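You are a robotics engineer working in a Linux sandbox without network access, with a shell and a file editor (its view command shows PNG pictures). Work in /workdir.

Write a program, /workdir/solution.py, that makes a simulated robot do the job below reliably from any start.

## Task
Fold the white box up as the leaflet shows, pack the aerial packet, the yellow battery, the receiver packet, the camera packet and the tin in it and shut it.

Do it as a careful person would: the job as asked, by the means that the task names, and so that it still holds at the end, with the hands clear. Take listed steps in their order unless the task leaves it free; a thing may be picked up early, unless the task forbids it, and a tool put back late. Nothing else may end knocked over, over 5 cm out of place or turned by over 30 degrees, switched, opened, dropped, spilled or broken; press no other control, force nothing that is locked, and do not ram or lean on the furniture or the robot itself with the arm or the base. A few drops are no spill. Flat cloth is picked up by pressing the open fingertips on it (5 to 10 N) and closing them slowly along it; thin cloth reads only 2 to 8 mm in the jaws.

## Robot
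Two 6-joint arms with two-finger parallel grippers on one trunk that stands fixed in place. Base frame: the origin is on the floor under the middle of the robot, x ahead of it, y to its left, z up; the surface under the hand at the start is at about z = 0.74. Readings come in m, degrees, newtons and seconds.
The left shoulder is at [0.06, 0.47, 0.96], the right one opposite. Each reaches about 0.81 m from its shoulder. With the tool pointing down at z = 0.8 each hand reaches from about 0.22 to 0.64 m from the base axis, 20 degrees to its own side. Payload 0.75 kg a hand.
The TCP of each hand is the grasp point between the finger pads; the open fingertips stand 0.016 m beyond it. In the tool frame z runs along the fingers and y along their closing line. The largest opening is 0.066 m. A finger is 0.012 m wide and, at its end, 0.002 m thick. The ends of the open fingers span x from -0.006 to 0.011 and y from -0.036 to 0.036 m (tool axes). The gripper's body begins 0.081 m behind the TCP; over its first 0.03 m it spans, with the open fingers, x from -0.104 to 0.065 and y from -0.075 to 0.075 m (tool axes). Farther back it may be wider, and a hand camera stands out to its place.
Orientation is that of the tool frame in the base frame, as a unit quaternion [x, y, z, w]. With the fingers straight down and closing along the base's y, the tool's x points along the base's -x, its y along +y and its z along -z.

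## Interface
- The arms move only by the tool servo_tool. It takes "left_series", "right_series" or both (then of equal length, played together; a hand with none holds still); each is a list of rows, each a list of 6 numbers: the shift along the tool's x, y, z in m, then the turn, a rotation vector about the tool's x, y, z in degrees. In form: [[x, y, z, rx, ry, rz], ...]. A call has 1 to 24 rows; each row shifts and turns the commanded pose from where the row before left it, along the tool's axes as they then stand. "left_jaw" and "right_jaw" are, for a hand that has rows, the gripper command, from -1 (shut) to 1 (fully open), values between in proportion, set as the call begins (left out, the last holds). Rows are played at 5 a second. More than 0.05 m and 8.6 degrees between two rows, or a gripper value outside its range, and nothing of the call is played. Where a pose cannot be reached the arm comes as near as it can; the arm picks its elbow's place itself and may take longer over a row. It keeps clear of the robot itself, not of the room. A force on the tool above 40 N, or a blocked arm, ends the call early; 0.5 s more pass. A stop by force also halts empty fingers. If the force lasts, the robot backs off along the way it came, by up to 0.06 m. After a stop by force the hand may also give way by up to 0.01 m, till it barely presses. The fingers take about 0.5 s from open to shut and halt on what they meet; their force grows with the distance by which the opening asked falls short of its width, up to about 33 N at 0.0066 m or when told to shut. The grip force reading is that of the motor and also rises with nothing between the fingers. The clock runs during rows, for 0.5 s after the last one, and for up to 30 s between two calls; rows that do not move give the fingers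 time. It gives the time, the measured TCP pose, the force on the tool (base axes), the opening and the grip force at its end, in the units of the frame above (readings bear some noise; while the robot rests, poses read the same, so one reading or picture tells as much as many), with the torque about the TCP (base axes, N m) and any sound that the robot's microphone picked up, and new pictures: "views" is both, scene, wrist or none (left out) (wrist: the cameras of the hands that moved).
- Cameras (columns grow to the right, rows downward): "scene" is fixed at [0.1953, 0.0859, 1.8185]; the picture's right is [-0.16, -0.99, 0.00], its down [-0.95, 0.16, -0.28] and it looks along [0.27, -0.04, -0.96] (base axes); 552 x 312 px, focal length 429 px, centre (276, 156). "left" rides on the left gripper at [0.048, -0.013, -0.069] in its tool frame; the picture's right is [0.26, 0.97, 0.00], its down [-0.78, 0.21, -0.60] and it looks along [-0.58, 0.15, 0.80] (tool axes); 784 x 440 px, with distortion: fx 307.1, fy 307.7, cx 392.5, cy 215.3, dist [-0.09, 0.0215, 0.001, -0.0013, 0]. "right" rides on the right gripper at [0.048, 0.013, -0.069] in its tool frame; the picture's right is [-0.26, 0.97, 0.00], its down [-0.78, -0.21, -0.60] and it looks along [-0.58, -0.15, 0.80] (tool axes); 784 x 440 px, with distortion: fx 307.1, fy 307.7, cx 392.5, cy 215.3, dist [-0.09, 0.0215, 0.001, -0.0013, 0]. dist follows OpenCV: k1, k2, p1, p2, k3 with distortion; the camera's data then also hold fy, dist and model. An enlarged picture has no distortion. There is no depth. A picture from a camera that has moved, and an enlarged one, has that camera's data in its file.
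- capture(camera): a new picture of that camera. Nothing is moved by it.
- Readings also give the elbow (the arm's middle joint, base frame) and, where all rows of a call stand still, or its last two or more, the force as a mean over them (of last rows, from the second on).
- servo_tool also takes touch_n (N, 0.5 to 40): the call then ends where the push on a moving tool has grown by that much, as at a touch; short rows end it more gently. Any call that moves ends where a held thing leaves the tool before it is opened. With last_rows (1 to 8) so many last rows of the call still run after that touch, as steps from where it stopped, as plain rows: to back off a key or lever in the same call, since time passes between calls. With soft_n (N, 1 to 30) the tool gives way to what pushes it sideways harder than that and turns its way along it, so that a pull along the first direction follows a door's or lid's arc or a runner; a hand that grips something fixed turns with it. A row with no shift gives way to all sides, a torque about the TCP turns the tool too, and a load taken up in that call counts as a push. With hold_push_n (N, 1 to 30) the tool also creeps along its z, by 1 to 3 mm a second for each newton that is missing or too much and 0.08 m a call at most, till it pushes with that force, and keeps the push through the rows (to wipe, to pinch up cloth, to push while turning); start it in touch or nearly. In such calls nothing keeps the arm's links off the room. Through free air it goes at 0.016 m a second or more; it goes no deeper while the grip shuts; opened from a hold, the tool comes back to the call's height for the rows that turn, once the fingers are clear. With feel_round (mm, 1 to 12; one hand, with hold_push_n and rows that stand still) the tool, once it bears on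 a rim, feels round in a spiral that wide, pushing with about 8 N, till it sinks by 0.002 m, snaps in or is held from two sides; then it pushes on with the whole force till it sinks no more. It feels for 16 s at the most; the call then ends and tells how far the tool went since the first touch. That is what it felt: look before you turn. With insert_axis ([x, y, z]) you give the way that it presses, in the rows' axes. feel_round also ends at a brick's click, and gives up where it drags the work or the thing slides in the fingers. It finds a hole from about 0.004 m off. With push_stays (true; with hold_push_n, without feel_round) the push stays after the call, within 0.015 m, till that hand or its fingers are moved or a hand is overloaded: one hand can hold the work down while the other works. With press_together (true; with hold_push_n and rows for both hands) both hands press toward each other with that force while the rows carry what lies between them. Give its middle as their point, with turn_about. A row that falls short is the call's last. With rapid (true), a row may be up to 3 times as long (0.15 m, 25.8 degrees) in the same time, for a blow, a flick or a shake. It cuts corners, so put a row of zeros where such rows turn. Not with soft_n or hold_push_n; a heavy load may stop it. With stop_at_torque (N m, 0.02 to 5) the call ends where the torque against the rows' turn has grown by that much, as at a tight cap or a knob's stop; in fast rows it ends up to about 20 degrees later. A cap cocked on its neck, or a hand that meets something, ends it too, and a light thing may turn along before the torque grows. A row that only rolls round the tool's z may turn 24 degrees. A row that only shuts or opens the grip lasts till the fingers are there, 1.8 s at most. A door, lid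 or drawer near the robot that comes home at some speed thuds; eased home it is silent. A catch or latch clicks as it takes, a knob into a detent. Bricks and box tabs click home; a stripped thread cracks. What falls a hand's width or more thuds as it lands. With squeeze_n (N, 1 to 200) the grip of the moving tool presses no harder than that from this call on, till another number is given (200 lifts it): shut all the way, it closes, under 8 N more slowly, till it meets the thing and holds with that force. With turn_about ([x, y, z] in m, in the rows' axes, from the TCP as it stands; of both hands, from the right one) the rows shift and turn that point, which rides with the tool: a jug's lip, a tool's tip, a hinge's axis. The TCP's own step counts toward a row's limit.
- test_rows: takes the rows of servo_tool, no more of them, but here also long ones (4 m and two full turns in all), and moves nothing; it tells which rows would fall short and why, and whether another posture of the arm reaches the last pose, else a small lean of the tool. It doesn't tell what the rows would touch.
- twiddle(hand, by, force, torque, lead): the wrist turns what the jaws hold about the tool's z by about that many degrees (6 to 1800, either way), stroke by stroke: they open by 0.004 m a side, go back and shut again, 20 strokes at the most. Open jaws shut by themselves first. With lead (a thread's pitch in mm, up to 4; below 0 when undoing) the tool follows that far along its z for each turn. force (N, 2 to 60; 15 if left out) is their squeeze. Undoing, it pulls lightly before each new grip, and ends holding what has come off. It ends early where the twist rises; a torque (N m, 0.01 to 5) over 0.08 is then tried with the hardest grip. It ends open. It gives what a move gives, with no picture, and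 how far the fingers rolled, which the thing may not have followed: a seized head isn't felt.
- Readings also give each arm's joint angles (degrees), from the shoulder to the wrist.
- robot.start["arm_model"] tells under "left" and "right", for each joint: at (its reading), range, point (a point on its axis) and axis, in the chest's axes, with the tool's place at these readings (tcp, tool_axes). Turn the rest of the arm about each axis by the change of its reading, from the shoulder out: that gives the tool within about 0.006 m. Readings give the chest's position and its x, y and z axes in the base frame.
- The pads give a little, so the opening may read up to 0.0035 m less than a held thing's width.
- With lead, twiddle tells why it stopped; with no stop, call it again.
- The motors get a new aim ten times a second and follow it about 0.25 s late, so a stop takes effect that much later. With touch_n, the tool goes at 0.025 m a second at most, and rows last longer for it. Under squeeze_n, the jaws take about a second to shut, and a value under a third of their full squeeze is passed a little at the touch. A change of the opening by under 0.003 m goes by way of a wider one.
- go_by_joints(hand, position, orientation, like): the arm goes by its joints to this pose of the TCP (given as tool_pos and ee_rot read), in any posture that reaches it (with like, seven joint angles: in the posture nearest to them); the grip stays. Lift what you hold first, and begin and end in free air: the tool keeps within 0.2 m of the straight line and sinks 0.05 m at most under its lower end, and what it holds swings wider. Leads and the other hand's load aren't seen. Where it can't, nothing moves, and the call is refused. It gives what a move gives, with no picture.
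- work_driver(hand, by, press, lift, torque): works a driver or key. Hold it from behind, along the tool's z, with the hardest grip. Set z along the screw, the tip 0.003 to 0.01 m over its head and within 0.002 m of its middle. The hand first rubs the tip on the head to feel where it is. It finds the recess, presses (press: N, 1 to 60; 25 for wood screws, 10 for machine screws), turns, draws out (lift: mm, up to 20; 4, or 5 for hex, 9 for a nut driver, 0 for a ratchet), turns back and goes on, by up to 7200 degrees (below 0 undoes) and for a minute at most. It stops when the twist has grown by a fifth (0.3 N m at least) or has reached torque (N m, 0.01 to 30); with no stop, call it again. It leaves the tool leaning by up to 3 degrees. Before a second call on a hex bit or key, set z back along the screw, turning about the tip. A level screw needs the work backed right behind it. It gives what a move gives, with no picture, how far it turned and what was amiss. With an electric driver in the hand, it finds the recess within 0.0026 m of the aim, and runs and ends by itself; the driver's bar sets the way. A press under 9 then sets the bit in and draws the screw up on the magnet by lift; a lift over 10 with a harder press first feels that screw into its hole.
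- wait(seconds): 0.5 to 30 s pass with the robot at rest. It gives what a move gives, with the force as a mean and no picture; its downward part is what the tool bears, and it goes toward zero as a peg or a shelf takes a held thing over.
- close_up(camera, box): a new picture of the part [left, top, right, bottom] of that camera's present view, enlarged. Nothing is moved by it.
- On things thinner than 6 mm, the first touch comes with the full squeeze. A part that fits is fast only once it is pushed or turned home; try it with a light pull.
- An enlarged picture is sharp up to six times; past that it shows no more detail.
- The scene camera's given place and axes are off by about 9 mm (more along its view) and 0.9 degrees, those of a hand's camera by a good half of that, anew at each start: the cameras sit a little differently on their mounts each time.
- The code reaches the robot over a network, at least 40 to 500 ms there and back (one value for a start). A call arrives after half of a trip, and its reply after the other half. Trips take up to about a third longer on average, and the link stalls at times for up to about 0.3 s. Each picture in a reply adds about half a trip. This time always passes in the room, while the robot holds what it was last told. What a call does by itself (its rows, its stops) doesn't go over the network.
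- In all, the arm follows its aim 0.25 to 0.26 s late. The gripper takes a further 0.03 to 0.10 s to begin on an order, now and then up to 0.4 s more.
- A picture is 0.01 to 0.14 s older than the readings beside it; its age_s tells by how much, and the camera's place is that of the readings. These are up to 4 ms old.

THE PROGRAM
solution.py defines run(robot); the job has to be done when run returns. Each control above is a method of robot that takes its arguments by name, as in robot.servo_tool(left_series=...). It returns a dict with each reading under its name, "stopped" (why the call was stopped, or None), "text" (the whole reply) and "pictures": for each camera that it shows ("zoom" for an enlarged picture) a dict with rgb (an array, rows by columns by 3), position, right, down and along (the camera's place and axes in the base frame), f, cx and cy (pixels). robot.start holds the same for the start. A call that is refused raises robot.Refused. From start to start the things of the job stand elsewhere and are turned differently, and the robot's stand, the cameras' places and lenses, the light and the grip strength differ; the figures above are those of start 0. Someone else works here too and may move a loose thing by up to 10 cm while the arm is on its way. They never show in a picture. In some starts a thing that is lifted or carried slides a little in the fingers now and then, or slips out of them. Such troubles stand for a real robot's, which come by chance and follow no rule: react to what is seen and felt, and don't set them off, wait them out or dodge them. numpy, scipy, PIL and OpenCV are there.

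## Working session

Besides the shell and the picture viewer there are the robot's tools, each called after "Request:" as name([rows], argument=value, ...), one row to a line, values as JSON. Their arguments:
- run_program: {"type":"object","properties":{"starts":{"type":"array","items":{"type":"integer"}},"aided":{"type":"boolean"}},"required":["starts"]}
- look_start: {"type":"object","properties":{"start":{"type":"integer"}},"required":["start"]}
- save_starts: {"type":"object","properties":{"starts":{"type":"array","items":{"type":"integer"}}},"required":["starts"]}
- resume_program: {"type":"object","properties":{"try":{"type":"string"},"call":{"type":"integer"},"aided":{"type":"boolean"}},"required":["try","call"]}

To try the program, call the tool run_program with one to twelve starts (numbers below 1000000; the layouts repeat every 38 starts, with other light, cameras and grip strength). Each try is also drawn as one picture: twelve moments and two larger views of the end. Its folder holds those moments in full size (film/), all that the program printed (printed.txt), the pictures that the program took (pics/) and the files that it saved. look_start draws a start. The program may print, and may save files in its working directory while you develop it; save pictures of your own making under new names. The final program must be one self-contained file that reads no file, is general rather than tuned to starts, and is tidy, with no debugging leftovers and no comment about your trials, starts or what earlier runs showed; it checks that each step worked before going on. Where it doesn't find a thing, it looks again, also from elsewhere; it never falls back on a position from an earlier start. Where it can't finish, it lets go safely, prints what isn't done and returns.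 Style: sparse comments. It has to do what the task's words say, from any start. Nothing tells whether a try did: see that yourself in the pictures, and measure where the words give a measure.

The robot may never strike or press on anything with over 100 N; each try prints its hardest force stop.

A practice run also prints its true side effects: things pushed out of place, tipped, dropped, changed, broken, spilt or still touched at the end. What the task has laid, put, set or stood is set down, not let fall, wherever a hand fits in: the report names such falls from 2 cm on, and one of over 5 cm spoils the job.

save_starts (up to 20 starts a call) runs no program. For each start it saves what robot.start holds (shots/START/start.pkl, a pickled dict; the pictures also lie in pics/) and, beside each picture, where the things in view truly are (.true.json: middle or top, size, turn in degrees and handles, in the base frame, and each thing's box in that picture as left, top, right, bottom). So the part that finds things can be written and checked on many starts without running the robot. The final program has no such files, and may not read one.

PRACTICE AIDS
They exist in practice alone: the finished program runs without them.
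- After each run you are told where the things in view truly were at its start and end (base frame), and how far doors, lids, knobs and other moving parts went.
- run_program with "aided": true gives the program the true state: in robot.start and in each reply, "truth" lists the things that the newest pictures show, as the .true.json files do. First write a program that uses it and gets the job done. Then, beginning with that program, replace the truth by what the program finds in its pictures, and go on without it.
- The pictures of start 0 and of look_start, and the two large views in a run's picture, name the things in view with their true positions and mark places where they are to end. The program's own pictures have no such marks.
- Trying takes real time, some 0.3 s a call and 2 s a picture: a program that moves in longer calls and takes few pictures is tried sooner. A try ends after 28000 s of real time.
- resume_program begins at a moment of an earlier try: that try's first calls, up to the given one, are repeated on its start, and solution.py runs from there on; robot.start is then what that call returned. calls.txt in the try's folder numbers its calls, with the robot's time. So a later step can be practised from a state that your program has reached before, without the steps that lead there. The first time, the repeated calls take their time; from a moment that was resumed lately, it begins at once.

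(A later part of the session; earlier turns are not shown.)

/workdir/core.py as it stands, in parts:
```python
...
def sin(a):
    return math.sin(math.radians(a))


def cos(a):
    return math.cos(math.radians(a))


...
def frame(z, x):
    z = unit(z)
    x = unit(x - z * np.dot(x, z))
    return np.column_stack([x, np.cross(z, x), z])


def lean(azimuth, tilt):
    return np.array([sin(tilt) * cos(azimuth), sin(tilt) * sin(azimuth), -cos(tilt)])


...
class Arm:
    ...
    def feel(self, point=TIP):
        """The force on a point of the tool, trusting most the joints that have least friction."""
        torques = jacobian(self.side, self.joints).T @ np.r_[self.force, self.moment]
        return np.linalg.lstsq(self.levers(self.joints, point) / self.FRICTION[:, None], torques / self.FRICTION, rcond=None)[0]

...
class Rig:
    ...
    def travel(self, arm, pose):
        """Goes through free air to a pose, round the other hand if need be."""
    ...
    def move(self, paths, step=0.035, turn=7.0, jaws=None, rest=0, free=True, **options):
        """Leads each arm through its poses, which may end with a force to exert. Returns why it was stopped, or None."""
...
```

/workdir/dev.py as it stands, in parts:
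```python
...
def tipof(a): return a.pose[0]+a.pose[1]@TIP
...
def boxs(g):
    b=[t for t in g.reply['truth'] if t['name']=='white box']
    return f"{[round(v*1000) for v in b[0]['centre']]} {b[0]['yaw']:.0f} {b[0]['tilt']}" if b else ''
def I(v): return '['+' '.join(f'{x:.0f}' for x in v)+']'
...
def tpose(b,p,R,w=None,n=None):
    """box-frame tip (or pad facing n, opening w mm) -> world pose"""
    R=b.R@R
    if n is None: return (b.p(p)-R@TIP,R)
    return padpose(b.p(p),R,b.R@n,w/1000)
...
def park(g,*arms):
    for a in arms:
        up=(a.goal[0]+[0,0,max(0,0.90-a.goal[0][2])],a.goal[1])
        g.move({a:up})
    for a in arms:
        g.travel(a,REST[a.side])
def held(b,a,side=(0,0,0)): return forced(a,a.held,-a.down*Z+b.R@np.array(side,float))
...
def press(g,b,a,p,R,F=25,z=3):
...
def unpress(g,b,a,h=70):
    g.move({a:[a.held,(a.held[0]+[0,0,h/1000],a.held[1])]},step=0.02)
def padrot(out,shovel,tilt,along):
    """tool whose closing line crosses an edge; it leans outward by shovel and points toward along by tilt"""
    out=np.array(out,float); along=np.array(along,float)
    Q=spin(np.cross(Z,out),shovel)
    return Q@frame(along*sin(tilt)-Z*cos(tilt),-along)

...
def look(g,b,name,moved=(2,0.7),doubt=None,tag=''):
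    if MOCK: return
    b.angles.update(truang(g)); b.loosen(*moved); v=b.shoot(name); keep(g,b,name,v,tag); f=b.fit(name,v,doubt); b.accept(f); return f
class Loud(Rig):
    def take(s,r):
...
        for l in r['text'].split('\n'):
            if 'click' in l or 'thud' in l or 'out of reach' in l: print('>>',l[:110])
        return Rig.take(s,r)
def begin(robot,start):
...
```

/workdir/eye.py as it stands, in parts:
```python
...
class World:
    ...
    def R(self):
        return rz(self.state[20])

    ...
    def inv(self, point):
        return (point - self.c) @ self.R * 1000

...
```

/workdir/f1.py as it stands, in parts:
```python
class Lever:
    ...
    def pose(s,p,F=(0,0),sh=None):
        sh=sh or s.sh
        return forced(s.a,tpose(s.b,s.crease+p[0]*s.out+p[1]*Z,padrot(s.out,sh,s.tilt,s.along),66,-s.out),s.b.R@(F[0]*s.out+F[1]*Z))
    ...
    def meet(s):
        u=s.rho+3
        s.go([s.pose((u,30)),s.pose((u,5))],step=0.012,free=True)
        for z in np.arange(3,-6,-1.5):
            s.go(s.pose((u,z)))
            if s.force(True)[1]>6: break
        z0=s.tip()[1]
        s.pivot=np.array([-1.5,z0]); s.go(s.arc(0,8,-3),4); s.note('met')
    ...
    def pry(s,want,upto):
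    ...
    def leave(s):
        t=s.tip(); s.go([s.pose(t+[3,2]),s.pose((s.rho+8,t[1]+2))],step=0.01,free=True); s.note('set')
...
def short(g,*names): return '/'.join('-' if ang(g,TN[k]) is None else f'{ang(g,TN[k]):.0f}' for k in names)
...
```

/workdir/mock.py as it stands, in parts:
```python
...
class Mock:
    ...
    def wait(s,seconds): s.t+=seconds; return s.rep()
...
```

```bash
cd /workdir && cat dev.py f1.py e21.py e22.py e23.py e24.py; cat go.sh mk.sh pr.sh
```

```text
import pickle,os
np.set_printoptions(precision=1,suppress=True,linewidth=170)
def tipof(a): return a.pose[0]+a.pose[1]@TIP
def at(p,R,y=0.0): return (np.array(p,float)-R@(TIP+[0,y,0]),R)
def ang(g,name):
    v=[t['now'] for t in g.reply['truth'] if t['name']=='white box '+name]
    return v[0] if v else None
def forced(a,pose,F):
    return (pose[0],pose[1],np.array(F,float))
def padpose(p,R,n,w=0.066):
    """pose that puts the lowest corner of the pad facing n at p"""
    y=-np.sign(R[:,1]@n)*w/2
    x=0.003+0.005*np.clip(-R[2,0]*10,-1,1)
    return (np.array(p,float)-R@np.array([x,y,0.016]),R)
def padof(a,n,w=0.066):
    return a.pose[0]-padpose([0,0,0],a.pose[1],n,w)[0]
def angs(g): return ' '.join(f"{t['name'][10:].replace('left','N').replace('right','F').replace(' ','_')}={t['now']:.0f}" for t in g.reply['truth'] if 'now' in t and abs(t['now'])>0.4)
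def boxs(g):
    b=[t for t in g.reply['truth'] if t['name']=='white box']
    return f"{[round(v*1000) for v in b[0]['centre']]} {b[0]['yaw']:.0f} {b[0]['tilt']}" if b else ''
def I(v): return '['+' '.join(f'{x:.0f}' for x in v)+']'
TN={'front':'front wall','rim':'wall top','inner':'inner wall','back':'back wall','lid':'lid','flap':'lid flap'}
for _a,_b in (('near','left'),('far','right')):
    for _c,_d in (('side','side'),('front ear','front ear'),('back ear','back ear'),('wing','lid wing')): TN[_a+' '+_c]=_b+' '+_d
def tpose(b,p,R,w=None,n=None):
    """box-frame tip (or pad facing n, opening w mm) -> world pose"""
    R=b.R@R
    if n is None: return (b.p(p)-R@TIP,R)
    return padpose(b.p(p),R,b.R@n,w/1000)
def jawv(w): return w/33-1
def park(g,*arms):
    for a in arms:
        up=(a.goal[0]+[0,0,max(0,0.90-a.goal[0][2])],a.goal[1])
        g.move({a:up})
    for a in arms:
        g.travel(a,REST[a.side])
def held(b,a,side=(0,0,0)): return forced(a,a.held,-a.down*Z+b.R@np.array(side,float))
def brace(g,b,a,side):
    g.move({a:held(b,a,side)},step=0.005,free=False)
def press(g,b,a,p,R,F=25,z=3):
    R=b.R@R
    g.move({a:[at(b.p([p[0],p[1],70]),R),at(b.p([p[0],p[1],z+7]),R)]},jaws={a:-1})
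    for h in np.arange(z+3,z-8,-1.5):
        g.move({a:at(b.p([p[0],p[1],h]),R)},free=False)
        if a.force[2]>6: break
    a.held=a.goal; a.down=12; o=f'press z={b.inv(tipof(a))[2]:.1f}'
    for i in range(5):
        brace(g,b,a,(0,0,0)); o+=f' {a.down:.0f}:{I(b.R.T@a.force)}{I(b.R.T@a.feel())}'
        if a.force[2]>F-2 or MOCK: break
        a.down+=0.7*(F-a.force[2])
    print(o)
def unpress(g,b,a,h=70):
    g.move({a:[a.held,(a.held[0]+[0,0,h/1000],a.held[1])]},step=0.02)
def padrot(out,shovel,tilt,along):
    """tool whose closing line crosses an edge; it leans outward by shovel and points toward along by tilt"""
    out=np.array(out,float); along=np.array(along,float)
    Q=spin(np.cross(Z,out),shovel)
    return Q@frame(along*sin(tilt)-Z*cos(tilt),-along)

MOCK=not os.getcwd().startswith('/workdir/runs') and os.path.exists('mock.py')
SHOTS=[]
def truebox(g):
    t=[t for t in g.reply['truth'] if t['name']=='white box'][0]; return np.array([t['centre'][0]*1000,t['centre'][1]*1000,t['yaw']])
def truang(g): return {k:ang(g,v) for k,v in TN.items() if ang(g,v) is not None}
def keep(g,b,name,v,tag):
    SHOTS.append(dict(tag=tag,name=name,view={k:x for k,x in v.__dict__.items() if k!='soft'},state=b.state.copy(),cover=b.cover.copy(),mounts=dict(b.mounts),angles=dict(b.angles),truth=truang(g),box=truebox(g) if any(t['name']=='white box' for t in g.reply['truth']) else None,
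        arms={k:(a.joints,a.width) for k,a in g.arms.items()}))
    pickle.dump(SHOTS,open('shots.pkl','wb'))
def look(g,b,name,moved=(2,0.7),doubt=None,tag=''):
    if MOCK: return
    b.angles.update(truang(g)); b.loosen(*moved); v=b.shoot(name); keep(g,b,name,v,tag); f=b.fit(name,v,doubt); b.accept(f); return f
class Loud(Rig):
    def take(s,r):
        if r['stopped']: print('!!',r['t'],r['stopped'][:90])
        for l in r['text'].split('\n'):
            if 'click' in l or 'thud' in l or 'out of reach' in l: print('>>',l[:110])
        return Rig.take(s,r)
def begin(robot,start):
    g=Loud(robot); b=World(g); b.state[18:]=truebox(g); b.loosen(4,1); path=f'/workdir/cal/{start}.pkl'
    if MOCK: return g,b
    if os.path.exists(path):
        state,b.cover,b.mounts,off=pickle.load(open(path,'rb')); b.state=np.r_[state[:18],truebox(g)+off]; b.loosen(0.5,0.3)
        for k,a in g.arms.items(): a.correct(b.state[b.PARTS[k]])
        b.angles.update(truang(g)); return g,b
    park(g,*g.arms.values())
    for k,a in g.arms.items():
        e=-SIGN[k]; y=65+e*65
        for p,R in (([-60,y+e*60,80],frame(lean(-90*e,20),e*Y)),([40,y+e*60,70],frame(lean(-90*e,10),e*Y)),([0,y+e*60,130],frame(-Z,-X))):
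            g.jump(a,tpose(b,p,R)); v=b.shoot(k)
            if k not in b.mounts: b.mounts[k]=find_mount(v,k,a.width)
            b.accept(b.fit(k,v))
        park(g,a)
    b.accept(b.fit('scene',b.shoot('scene')))
    print('cal',b.state); pickle.dump((b.state,b.cover,b.mounts,b.state[18:]-truebox(g)),open(path,'wb')); return g,b
def seen(g,b,a,doubt,tag=''):
    """true tool pose in the box frame (m) from a picture, without changing the world"""
    if MOCK: return a.pose
    b.angles.update(truang(g)); v=b.shoot(a.side); keep(g,b,a.side,v,tag)
    p,R=b.camera(a.side,v,b.state); p,R=b.R.T@(p-b.c*1000),b.R.T@R
    f=Fit(v,lambda x:(p+x[:3],rexp(np.radians(x[3:]))@R),np.diag([4,4,3,1,1,1.])**2,b.angles,doubt)
    m=b.mounts[a.side]; R=f.pose[1]@m[1].T; return b.p(f.pose[0]-R@m[0]),b.R@R
class Lever:
    def __init__(s,g,b,a,h,name,crease,out,rho,along,tilt=12,sh=8):
        s.__dict__.update(g=g,b=b,a=a,h=h,name=name,crease=np.array([*crease,0.0]),out=np.array(out,float),rho=rho,along=along,tilt=tilt,sh=sh,log=name+':')
    def tip(s): t=s.b.inv(padof(s.a,-s.b.R@s.out,s.a.width))-s.crease; return np.array([t@s.out,t[2]])
    def force(s,raw=False): F=s.b.R.T@(s.a.force if raw else s.a.feel()); return np.array([F@s.out,F[2]])
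    def pose(s,p,F=(0,0),sh=None):
        sh=sh or s.sh
        return forced(s.a,tpose(s.b,s.crease+p[0]*s.out+p[1]*Z,padrot(s.out,sh,s.tilt,s.along),66,-s.out),s.b.R@(F[0]*s.out+F[1]*Z))
    def go(s,path,brace=0,**k): return s.g.move({s.a:path,s.h:held(s.b,s.h,s.out*brace)},**{'step':0.005,'free':False,**k})
    def note(s,t=''): s.log+=f' {t}{I(s.tip())}{I(s.force())}:{ang(s.g,TN[s.name])}'
    def meet(s):
        u=s.rho+3
        s.go([s.pose((u,30)),s.pose((u,5))],step=0.012,free=True)
        for z in np.arange(3,-6,-1.5):
            s.go(s.pose((u,z)))
            if s.force(True)[1]>6: break
        z0=s.tip()[1]
        s.pivot=np.array([-1.5,z0]); s.go(s.arc(0,8,-3),4); s.note('met')
    def arc(s,th,n,t,r=None,sh=None):
        e=np.array([cos(th),sin(th)])
        return s.pose(s.pivot+(r or s.rho)*e,-n*e+t*np.array([-e[1],e[0]]),sh)
    def pry(s,want,upto):
        n=8; th=1
        for i in range(20):
            s.go(s.arc(th,n,1),min(0.5*n,8)); d=s.tip()-s.pivot; r=np.linalg.norm(d); now=math.degrees(math.atan2(d[1],d[0])); N=s.force()@d/r
            s.log+=f' {now:.0f}/{ang(s.g,TN[s.name]):.0f}/{n:.0f}>{N:.0f}'
            if now>upto or r<s.rho-7: break
            n+=np.clip(0.6*(want-N),-3,4)
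            if N>want-3 or now>3: th+=4
        s.th,s.n=th,n; s.log+=f' n={n:.0f} r={r:.0f} L{I(s.b.R.T@s.h.feel())}'
        return r>s.rho-7
    def leave(s):
        t=s.tip(); s.go([s.pose(t+[3,2]),s.pose((s.rho+8,t[1]+2))],step=0.01,free=True); s.note('set')
    def swing(s,top,dwell=20,deep=12,lay=25,back=True):
        def sh(th): return np.interp(th,[60,top],[s.sh,lay])
        def P(th): return s.arc(th,s.n*np.clip((75-th)/40,0,1),1+th/40,s.rho-deep*np.clip((th-40)/35,0,1),sh(th))
        for part in np.array_split(np.linspace(s.th+4,top,18),3):
            s.go([P(th) for th in part],4,step=0.008); s.note()
        if dwell: s.g.take(s.g.robot.wait(seconds=dwell))
        r=s.rho-deep
        if back: s.go([s.pose((r*cos(th),r*sin(th)+3),sh=sh(th)) for th in np.arange(top-15,55,-15)]+[s.pose((r*cos(55)+5,75)),s.pose((30,110))],step=0.012,free=True)
def flip(g,b,a,h,name,crease,out,rho,along,top,N=15,tilt=12,sh=8,**k):
    s=Lever(g,b,a,h,name,crease,out,rho,along,tilt,sh)
    g.travel(a,s.pose((rho+5,110))); g.move({a:s.pose((rho+5,30))},jaws={a:1})
    for i in range(4):
        look(g,b,a.side,(3,1)); was=ang(g,TN[name]); s.meet()
        if MOCK: s.pivot[:]=0; s.th,s.n=25,10; break
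        if was>2.5:
            if s.pry(10,20): break
        else: s.pry(N+i,21)
        s.leave(); print(s.log,boxs(g)); s.log=''; s.go(s.pose((rho+5,30)),free=True)
    else: raise Trouble('no lift')
    s.swing(top,**k); print(s.log,'| set',ang(g,TN[name]),boxs(g)); return s
def sides(g,b):
    L,R=g.arms['left'],g.arms['right']
    RL=frame(lean(-80,42),Y)
    g.travel(L,tpose(b,[0,70,130],RL)); press(g,b,L,[0,22],RL,25)
    for sg,name in ((-1,'near side'),(1,'far side')):
        flip(g,b,R,L,name,(sg*101.5,-30),sg*X,48.2,Y,140,tilt=(12,35)[sg>0])
def ear(g,b,a,sg,e,dwell=8):
    n=sg*X; name=('near','far')[sg>0]+(' front ear',' back ear')[e>0]; o=[name]
    t=(20,38)[sg>0]; R1=spin(np.cross(Z,n),6)@frame(lean(-90*e,t),e*Y); R2=frame(lean(-90*e,t),e*Y)
    def s(): o.append(f'{I(b.inv(tipof(a)))}F{I(b.R.T@a.feel())}w{a.width*1000:.0f}:{ang(g,TN[name])}/{ang(g,TN[name.split()[0]+" side"])}')
    def O(x,y,z=14): return tpose(b,[sg*x,e*y,z],R1,66,-n)
    def P(x,y,z=16,W=66): return tpose(b,[sg*x,e*y,z],R2,W,n)
    g.travel(a,O(122,120,90)); g.move({a:O(122,120,70)},jaws={a:1}); look(g,b,a.side,(3,1))
    g.move({a:O(122,120)},step=0.02)
    g.move({a:[O(100,122),O(80,115),O(66,98),O(60,76)]},step=0.01,free=False); s()
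    g.move({a:[O(60,90),O(70,125),O(75,150)]},step=0.015); s()
    g.move({a:P(62,145)},step=0.02)
    g.move({a:[P(62,110),P(60,78),P(60,52)]},step=0.01,free=False); s()
    for w in (45,28,14):
        g.move({a:P(100-w/2+(w-14)*-0.13,50,16,w)},jaws={a:jawv(w)},step=0.004,rest=2,free=False)
    s(); dwell and g.take(g.robot.wait(seconds=dwell))
    g.move({a:P(82,50,16,36)},jaws={a:jawv(36)},rest=2,free=False)
    g.move({a:P(82,65,90,36)},step=0.02); print(*o,'set',ang(g,TN[name]),ang(g,TN[name.split()[0]+" side"]),boxs(g))

def short(g,*names): return '/'.join('-' if ang(g,TN[k]) is None else f'{ang(g,TN[k]):.0f}' for k in names)
def front(g,b,a,h):
    s=Lever(g,b,a,h,'front',(0,-81.7),-Y,101,X,0)
    g.travel(a,s.pose((106,110))); g.move({a:s.pose((106,30))},jaws={a:1})
    look(g,b,a.side,(3,1)); s.meet(); s.pry(12,35); s.leave(); print(s.log,short(g,'front','rim','inner'),boxs(g))
    roll(g,b,a,h,True)
def roll(g,b,a,h,low):
    def P(p,al,w): return tpose(b,[0,-81.7+p[0],p[1]],padrot(-Y,al,0,X),w,-Y)
    def tip(): return b.inv(padof(a,-b.R@Y,a.width))[1:]+[81.7,0]
    load=np.zeros(2)
    def step(p,al,w,brace,tag,tries=3,**k):
        nonlocal load
        for i in range(tries):
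            g.move({a:forced(a,P(p,al,max(w,2)),b.R@np.r_[0,load]),h:held(b,h,-Y*brace)},jaws={a:jawv(w)},step=0.008,free=False,**k)
            err=np.array(p)-tip(); load=np.clip(load+0.6*err,-16,16)
            if np.linalg.norm(err)<4 or np.linalg.norm(a.force)>28: break
        if str(tag) not in '65 80 95 45 60 75'.split(): print(tag,i,I(tip()),I(err),I((b.R.T@a.feel())[1:]),f'w{a.width*1000:.0f}',short(g,'front','rim','inner'),short(g,'near side','near front ear','far side','far front ear'))
    if low:
        g.move({a:[P((-125,70),30,2),P((-125,25),45,2),P((-110,9),45,2)]},jaws={a:-1},step=0.02)
        g.move({a:[P((-78*cos(t),1.5+78*sin(t)),45,2) for t in (7,20,35,50)]},step=0.01,free=False)
    else:
        g.travel(a,P((-70,130),30,2)); look(g,b,a.side,(3,1)); g.move({a:P((-60,70),45,2)},jaws={a:-1})
    for t in (65,80,95): step((-76*cos(t),1.5+76*sin(t)),45,56,3,t)
    for f in range(45,151,15):
        r=np.interp(f,[45,90,135,170],[26,38,39,40]); rim=min(90,.8*f)
        B=np.array([0,49.4])+6.9*np.array([sin(rim),cos(rim)])+r*np.array([sin(f),cos(f)])+1.5*np.array([-cos(f),sin(f)])
        A=np.array([np.interp(f,[45,60],[-9,-2.5]),np.interp(f,[45,90,135,180],[34,28,20,10])])
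        d=B-A; step(B,math.degrees(math.atan2(d[1],d[0])),min(66,np.linalg.norm(d)-(f>150)*3),5,f)
        if np.linalg.norm(a.force)>30: g.move({a:P(tip()+[0,60],30,50)},jaws={a:jawv(50)}); return
    def pinch(z,al,w,tag):
        g.move({a:forced(a,P((-1.5+a.width*1000,z),al,a.width*1000),b.R@np.r_[0,1,0]),h:held(b,h)},jaws={a:jawv(w)},step=0.004,turn=3,free=False,rest=3)
        print(tag,I(tip()),I((b.R.T@a.feel())[1:]),f'w{a.width*1000:.0f}',short(g,'front','rim','inner'),boxs(g))
    pinch(9,0,24,'a'); pinch(9,0,0,'b')
    for z,al in ((9,-8),(9,4),(9,-8),(9,4),(14,0),(20,0)): pinch(z,al,0,(z,al))
    B=tip(); load*=0; step(B+[8,0],0,28,0,'open',1,rest=3)
    g.move({a:P(B+[8,90],0,28)}); print(angs(g),boxs(g))
def gripfront(g,b,a):
    RR=padrot(-Y,0,0,X); g.travel(a,tpose(b,[0,-78.3,110],RR)); g.move({a:tpose(b,[0,-78.3,80],RR)},jaws={a:0}); look(g,b,a.side,(3,1))
    g.move({a:tpose(b,[0,-78.3,22],RR)},step=0.02); g.move({a:a.goal},jaws={a:-1},rest=4); a.held=a.goal; a.down=6; brace(g,b,a,(0,0,0))
def ungrip(g,b,a):
    g.move({a:a.held},jaws={a:0},rest=3); g.move({a:(a.held[0]+0.09*Z,a.held[1])})
def run(robot):
    g,b=begin(robot,9); L,R=g.arms['left'],g.arms['right']
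    sides(g,b); unpress(g,b,L,20); press(g,b,L,[0,60],frame(lean(-80,42),Y),18)
    for sg in (1,-1): ear(g,b,R,sg,-1)
    park(g,R); unpress(g,b,L); park(g,L)
def run(robot):
    g,b=begin(robot,9); L,R=g.arms['left'],g.arms['right']
    RL=frame(lean(-80,42),Y)
    g.travel(L,tpose(b,[0,70,130],RL)); press(g,b,L,[0,45],RL,22)
    roll(g,b,R,L,False)
    park(g,R); unpress(g,b,L); park(g,L)
def run(robot):
    g,b=begin(robot,9); L,R=g.arms['left'],g.arms['right']
    gripfront(g,b,R)
    for sg in (1,-1): ear(g,b,L,sg,1,0)
    park(g,L); ungrip(g,b,R); park(g,R)
    RR=frame(lean(65,42),-Y)
    g.travel(R,tpose(b,[0,180,130],RR)); press(g,b,R,[0,200],RR,25)
    for sg,name in ((-1,'near wing'),(1,'far wing')):
        flip(g,b,L,R,name,(sg*97.1,245),sg*X,40.3,-Y,150,tilt=(12,35)[sg>0],dwell=5,deep=10)
    park(g,L); unpress(g,b,R); park(g,R)
def run(robot):
    g,b=begin(robot,9); L,R=g.arms['left'],g.arms['right']
    RR=frame(lean(65,42),-Y)
    g.travel(R,tpose(b,[0,190,130],RR)); press(g,b,R,[-10,215],RR,26)
    flip(g,b,L,R,'flap',(25,282.6),Y,40.2,-X,168,N=18,tilt=25,sh=14,dwell=20,deep=10,lay=40)
    park(g,L); unpress(g,b,R); park(g,R)
#!/bin/bash
# go.sh START files... : build an experiment and dry-run it
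n=$1; shift; ./mk.sh core.py box.py eye.py dev.py "$@" && python3 mock.py $n 2>&1 | tail -${T:-8}
#!/bin/bash
# joins the given files into solution.py
cat "$@" | grep -v -E '^from (kin|dev|model|vis|core|box|eye|hand|fold) import' > /workdir/solution.py; python3 -m py_compile /workdir/solution.py
#!/bin/bash
# head of the newest printout (the tool reply shows the tail)
f=$(ls -d runs/* | tail -1)/printed.txt
head -c -1900 $f | cut -c1-${1:-170}
```

```bash
cd /workdir; cat mock.py; ls runs | tail -5; ls start0/pics shots/9
```

```text
"""dry run of solution.py on a purely kinematic stand-in: python3 mock.py START [-v]"""
import types,sys,pickle,json,runpy,io,contextlib
from core import *
SEEN=set()
class Refused(Exception): pass
class Mock:
    Refused=Refused
    def __init__(s,n):
        s.start=pickle.load(open(f'shots/{n}/start.pkl','rb')); s.T=json.load(open(f'shots/{n}/pics/000_scene.true.json'))['things']; s.start['truth']=s.T
        s.a={h:types.SimpleNamespace(pose=Arm(h,s.start).pose,q=Arm(h,s.start).q,width=0.066) for h in SIGN}; s.t=0; s.n=0; s.pics=0
    def rep(s,stopped=None):
        r=dict(s.start); s.n+=1; r['t']=s.t; r['stopped']=stopped; r['text']='t:'
        for h,a in s.a.items():
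            r[h+'_tool_pos']=list(a.pose[0]); r[h+'_ee_rot']=list(Rotation.from_matrix(a.pose[1]).as_quat()); r[h+'_joint angles']=list(np.insert(a.q,2,0)); r[h+'_width']=a.width; r[h+'_ft_force']=[0,0,10.0*((a.pose[0]+a.pose[1]@TIP)[2]<TABLE+0.004)]
        return r
    def chk(s,h):
        a=s.a[h]; q=inverse(h,a.pose,a.q); w=[]
        if q is None: w.append('unreachable')
        else:
            if (q<LIMITS[:,0]+2).any() or (q>LIMITS[:,1]-2).any(): w.append(f'limit {q.round()}')
            if abs(q-a.q).max()>35 and s.servo: w.append(f'singular {q.round()}')
            if q[2]<36: w.append(f'stretched {q[2]:.0f}')
            a.q=q
        B={k:hull(k,x.pose,x.width) for k,x in s.a.items()}; c=clearance(B['left'],B['right'])
        if c<0.008: w.append(f'hands {c*1000:.0f}')
        b=B[h][:8]
        if (b[:,2]-b[:,3]).min()<TABLE+0.003: w.append('table')
        bb=B[h]; d=np.hypot(np.maximum(bb[:,0]-0.175,0),np.maximum(bb[:,2]-0.835,0))-bb[:,3]
        if d.min()<0.006: w.append(f'platform {d.min()*1000:.0f}')
        key=(s.n,h,tuple(x.split()[0] for x in w))
        if w and key not in SEEN: sys.stderr.write(f'  call {s.n} {h} {w}\n')
        SEEN.add(key)
    def servo_tool(s,**k):
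        s.servo=True; n=0
        for i in range(24):
            for h,a in s.a.items():
                rows=k.get(h+'_series') or []
                if h+'_jaw' in k: a.width=0.033*(k[h+'_jaw']+1)
                if i<len(rows):
                    n=i+1; r=np.array(rows[i]); assert np.linalg.norm(r[:3])<=0.05 and np.linalg.norm(r[3:])<=8.6
                    a.pose=(a.pose[0]+a.pose[1]@r[:3],a.pose[1]@rexp(np.radians(r[3:]))); s.chk(h)
                    if 'touch_n' in k and (a.pose[0]+a.pose[1]@TIP)[2]<TABLE+0.002: s.t+=1+.2*n; return s.rep('touch')
        s.t+=.8+.2*n; s.pics+=k.get('views','none')!='none'
        return s.rep()
    def go_by_joints(s,hand,position,orientation,like=None):
        s.servo=False; a=s.a[hand]; a.pose=(np.array(position),Rotation.from_quat(orientation).as_matrix()); a.q=inverse(hand,a.pose) if inverse(hand,a.pose) is not None else a.q; s.chk(hand); s.t+=2; return s.rep()
    def wait(s,seconds): s.t+=seconds; return s.rep()
    def capture(s,camera): s.pics+=1; return s.rep()
    def close_up(s,camera,box): s.pics+=1; r=s.rep(); r['pictures']=dict(r['pictures'],zoom=r['pictures'][camera]); return r
m=Mock(int(sys.argv[1])); f=runpy.run_path('solution.py')['run']
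with contextlib.redirect_stdout(sys.stdout if '-v' in sys.argv else io.StringIO()): f(m)
print('mock ok: calls',m.n,'time',round(m.t),'pictures',m.pics)
041_start9
042_start9
043_start9
044_start9
045_start9
shots/9:
pics
start.pkl

start0/pics:
000_left.json
000_left.png
000_right.json
000_right.png
000_scene.json
000_scene.png
```

View /workdir/start0/pics/000_scene.png

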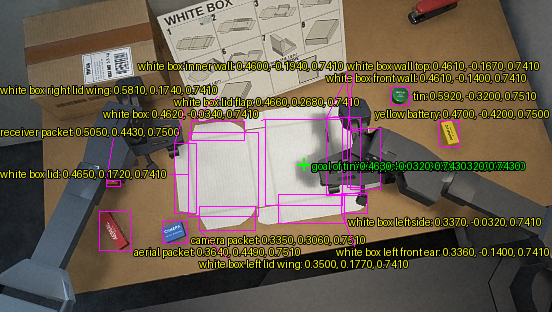

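```bash
cd /workdir && cat > e24.py <<'E'
def run(robot):
    g,b=begin(robot,9); L,R=g.arms['left'],g.arms['right']
    RR=frame(lean(65,42),-Y)
    g.travel(R,tpose(b,[0,190,130],RR)); press(g,b,R,[-10,215],RR,26)
    flip(g,b,L,R,'flap',(25,282.6),Y,40.2,X,168,N=18,tilt=5,sh=14,dwell=20,deep=10,lay=40)
    park(g,L); unpress(g,b,R); park(g,R)
E
T=30 ./go.sh 9 f1.py e24.py
```

```text
  call 3 right ['table']
  call 6 right ['table']
  call 7 right ['table']
  call 8 right ['table']
  call 9 right ['table']
  call 10 right ['table']
  call 11 right ['table']
  call 12 right ['table']
  call 13 right ['table']
  call 14 right ['table']
  call 15 right ['table']
  call 16 right ['table']
  call 18 right ['table']
mock ok: calls 24 time 61 pictures 0
```

Request:
resume_program(try="045_start9", call=397, aided=true)

```text
start 9: the program ran to its end; ended at 647 s after 59 calls; force stops 0; side effects: none; picture: runs/046_start9/film.png
truly, at the start (base frame, m): white box middle [0.406, -0.065, 0.741], turned -5.0 degrees; aerial packet middle [0.555, 0.364, 0.751], turned 133.0 degrees; white box inside top [0.407, -0.064, 0.743], turned -5.0 degrees; yellow battery middle [0.314, -0.41, 0.75], turned 108.0 degrees; receiver packet middle [0.301, 0.372, 0.75], turned -95.0 degrees; camera packet middle [0.367, 0.508, 0.751], turned -70.0 degrees; tin middle [0.48, -0.374, 0.751], turned -159.0 degrees; white box lid flap middle [0.432, 0.236, 0.741], turned to 0.0 degrees (shut 90.0, open 0.0); white box lid middle [0.424, 0.14, 0.741], turned to 0.0 degrees (shut 90.0, open 0.0); white box left lid wing middle [0.309, 0.153, 0.741], turned to 0.0 degrees (shut 90.0, open 0.0); white box right lid wing middle [0.539, 0.134, 0.741], turned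 to 0.0 degrees (shut 90.0, open 0.0); white box left front ear middle [0.272, -0.162, 0.741], turned to -0.0 degrees (shut 90.0, open 0.0); white box back wall middle [0.415, 0.04, 0.741], turned to -0.0 degrees (shut 90.0, open 0.0); white box front wall middle [0.397, -0.171, 0.741], turned to -0.0 degrees (shut 90.0, open 0.0); white box wall top middle [0.395, -0.198, 0.741], turned to -0.0 degrees (shut 90.0, open 0.0); white box left side middle [0.281, -0.055, 0.741], turned to 0.0 degrees (shut 90.0, open 0.0)
truly, at the end (base frame, m): white box middle [0.403, -0.059, 0.742], turned -3.0 degrees; aerial packet middle [0.555, 0.364, 0.751], turned 133.0 degrees; white box inside top [0.404, -0.057, 0.743], turned -3.0 degrees; yellow battery middle [0.314, -0.41, 0.75], turned 108.0 degrees; receiver packet middle [0.301, 0.372, 0.75], turned -95.0 degrees; camera packet middle [0.367, 0.508, 0.751], turned -70.0 degrees; tin middle [0.48, -0.374, 0.751], turned -159.0 degrees; white box lid flap middle [0.42, 0.219, 0.761], turned to 103.6 degrees (shut 90.0, open 0.0); white box wall top middle [0.399, -0.137, 0.79], turned to 79.3 degrees (shut 90.0, open 0.0); white box front wall middle [0.399, -0.141, 0.766], turned to 89.5 degrees (shut 90.0, open 0.0); white box left lid wing middle [0.319, 0.156, 0.76], turned to 90.2 degrees (shut 90.0, open 0.0); white box inner wall middle [0.399, -0.134, 0.767], turned to 99.7 degrees (shut 90.0, open 0.0); white box lid middle [0.416, 0.147, 0.741], turned to 0.0 degrees (shut 90.0, open 0.0); white box right lid wing middle [0.512, 0.144, 0.76], turned to 93.3 degrees (shut 90.0, open 0.0); white box left side middle [0.302, -0.053, 0.766], turned to 88.7 degrees (shut 90.0, open 0.0); white box right side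 middle [0.505, -0.065, 0.766], turned to 88.7 degrees (shut 90.0, open 0.0)
truly, parts that move: white box lid flap turns from 90 (shut) to 0 (open) degrees: 0 at the start, 0 to 172 on the way, 103.6 at the end; white box lid turns from 90 (shut) to 0 (open) degrees: 0 at the start, -0.1 to 0.2 on the way, 0 at the end; white box left lid wing turns from 90 (shut) to 0 (open) degrees: 0 at the start, 0 to 154.5 on the way, 90.2 at the end; white box right lid wing turns from 90 (shut) to 0 (open) degrees: 0 at the start, 0 to 159.6 on the way, 93.3 at the end; white box left front ear turns from 90 (shut) to 0 (open) degrees: -0 at the start, -0 to 89.6 on the way, 89.6 at the end; white box back wall turns from 90 (shut) to 0 (open) degrees: -0 at the start, -0.7 to 1.3 on the way, -0 at the end; white box front wall turns from 90 (shut) to 0 (open) degrees: -0 at the start, -0 to 89.8 on the way, 89.5 at the end; white box wall top turns from 90 (shut) to 0 (open) degrees: -0 at the start, -0 to 79.4 on the way, 79.3 at the end
press z=6.5 12:[8 14 18][8 12 18] 18:[6 11 24][6 12 23] 19:[6 10 25][7 11 25]
flap: met[40 1][13 4]:0.1 1/0/8>11 1/1/12>16 1/2/13>19 1/2/13>17 5/5/13>15 8/8/15>17 11/12/16>15 13/14/18>18 15/16/18>18 18/18/18>17 23/23/19>16 n=19 r=41 L[1 -11 27] set[50 17][-2 -3]:5.7 [403, -61, 742] -3 0
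 met[39 1][10 0]:5.6 1/6/8>10 1/7/8>12 5/11/7>9 9/14/7>8 10/16/9>9 14/19/9>10 16/22/9>9 20/26/10>9 n=10 r=39 L[1 -5 27] [10 29][4 2]:71.9 [-15 28][4 2]:122.7 [-29 9][2 6]:172.0 | set 103.6 [403, -61, 742] -3 0
```

```bash
cd /workdir && tail -3 runs/046_start9/calls.txt; ls runs/046_start9/film
```

```text
454 643.9 s servo_tool
455 645.3 s servo_tool
456 647.2 s go_by_joints
00_374s.png
01_396s.png
02_418s.png
03_441s.png
04_465s.png
05_489s.png
06_515s.png
07_543s.png
08_571s.png
09_602s.png
10_635s.png
11_647s.png
```

View /workdir/runs/046_start9/film.png

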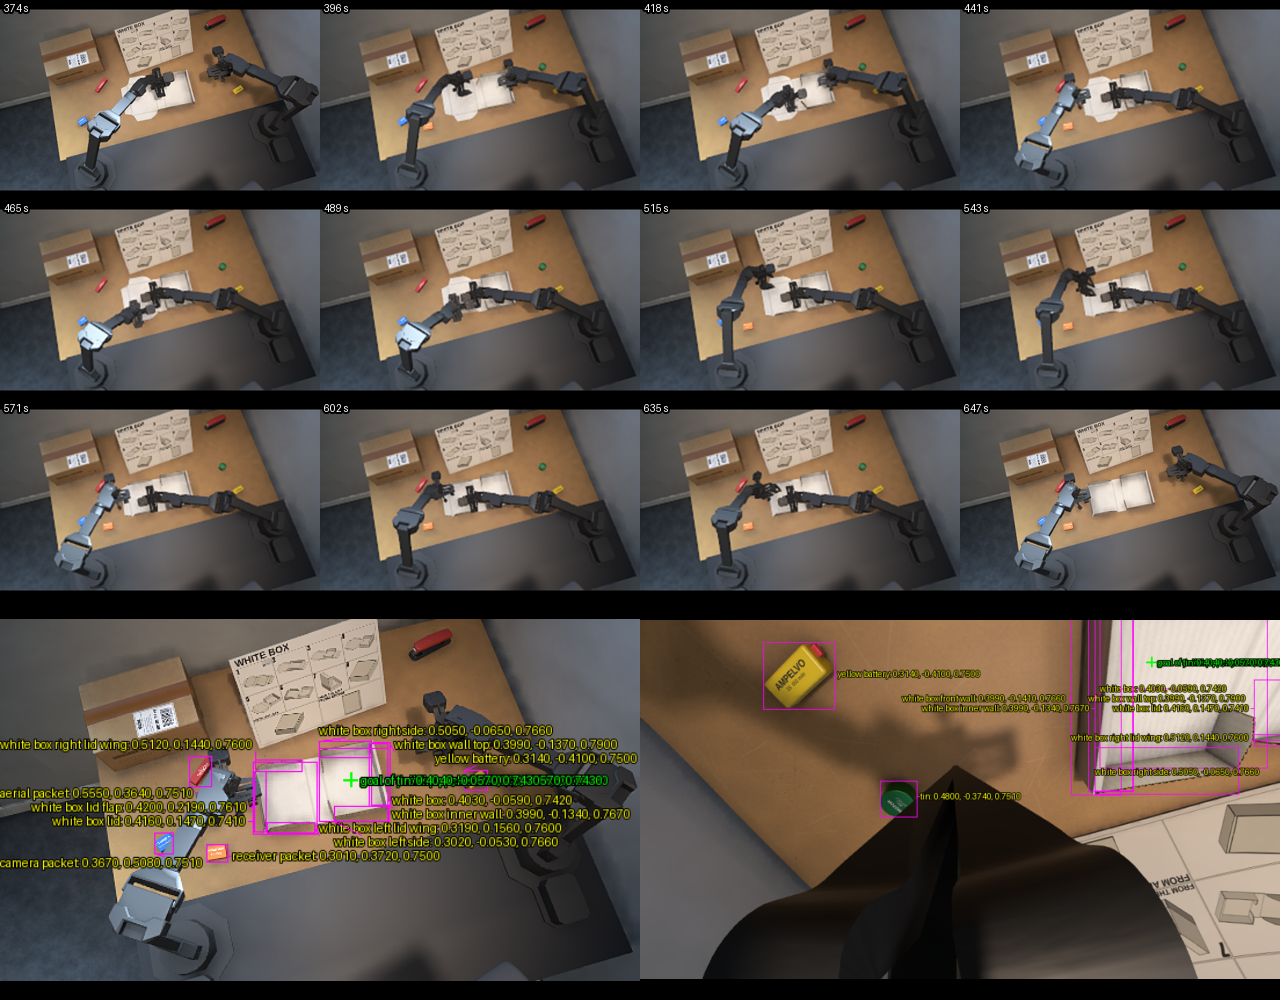

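```bash
cd /workdir && cat > e25.py <<'E'
def chain(be,la,d):
    t=be+la; return [0,81.6+48*cos(be)+d*cos(t)+2.5*sin(t),1.5+48*sin(be)+d*sin(t)-2.5*cos(t)]
def run(robot):
    g,b=begin(robot,9); L,R=g.arms['left'],g.arms['right']
    RR=padrot(-Y,22,0,X)
    g.travel(R,tpose(b,[0,-20,130],RR)); press(g,b,R,[0,-20],RR,25)
    s=Lever(g,b,L,R,'lid',(0,129.6),Y,154.5,X,0)
    g.travel(L,s.pose((160,110))); g.move({L:s.pose((160,60))},jaws={L:1})
    look(g,b,'left',(3,1)); s.meet(); s.pry(10,36); s.leave(); print(s.log,short(g,'back','lid','flap'),boxs(g))
    def P(p,al): return tpose(b,p,padrot(Y,al,0,X))
    def note(t): print(t,I(b.inv(tipof(L))[1:]),I((b.R.T@L.feel())[1:]),short(g,'back','lid','flap','near wing','far wing'),boxs(g))
    g.move({L:[P([0,310,90],30),P([0,305,30],48),P([0,290,11],48)]},jaws={L:-1},step=0.02); note('low')
    g.move({L:P([0,262,11],48)},step=0.01,free=False)
    for c in ((8,10,125,48),(20,15,125,60),(30,22,120,70),(38,27,90,70),(48,27,55,70),(60,24,35,70),(75,20,28,68),(90,14,25,65)):
        g.move({L:P(chain(*c[:3]),c[3]),R:held(b,R,Y*3)},step=0.012,free=False); note(c)
    g.take(robot.wait(seconds=20))
    g.move({L:[P(chain(60,14,25),68),P(chain(35,10,30),70)]},step=0.015); note('set')
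    unpress(g,b,R,80)
    RB=padrot(-Y,40,0,X)
    g.move({R:[tpose(b,[0,-110,90],RB),tpose(b,[0,-100,38],RB),tpose(b,[0,-86,38],RB)]},step=0.02)
    for c in ((70,15,30,65),(90,22,30,60),(90,35,34,55),(90,45,38,50),(90,55,48,42),(90,65,60,35),(90,80,85,25),(90,90,100,20),(90,92,105,20)):
        g.move({L:P(chain(*c[:3]),c[3])},step=0.008,free=False); note(c)
    low=L.goal
    for T in (1,4):
        for i in range(T): g.take(robot.wait(seconds=30))
        g.move({L:(low[0]+0.07*Z,low[1])},step=0.01); note('up')
        if T==1: g.move({L:low},step=0.01,free=False); note('down')
    park(g,L,R); note('end')
E
T=30 ./go.sh 9 f1.py e25.py
```

```text
  call 37 left ['stretched 28']
  call 38 left ['limit [54. 69. 23. 14. 72. 46.]', 'stretched 23']
Traceback (most recent call last):
  File "/workdir/mock.py", line 51, in <module>
    with contextlib.redirect_stdout(sys.stdout if '-v' in sys.argv else io.StringIO()): f(m)
                                                                                        ~^^^
  File "solution.py", line 883, in run
    g.move({L:(low[0]+0.07*Z,low[1])},step=0.01); note('up')
    ~~~~~~^^^^^^^^^^^^^^^^^^^^^^^^^^^^^^^^^^^^^^
  File "solution.py", line 287, in move
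    planned = {a: a.commands(fine[a]) for a in paths}
                  ~~~~~~~~~~^^^^^^^^^
  File "solution.py", line 218, in commands
    raise Trouble('a pose is out of reach')
<run_path>.Trouble: a pose is out of reach
```

```bash
cd /workdir && sed -i 's/(90,55,48,42),(90,65,60,35),(90,80,85,25),(90,90,100,20),(90,92,105,20)/(90,55,48,45),(90,65,60,42),(90,80,80,40),(90,90,90,40),(90,92,90,40)/' e25.py && T=30 ./go.sh 9 f1.py e25.py
```

```text
mock ok: calls 51 time 246 pictures 0
```

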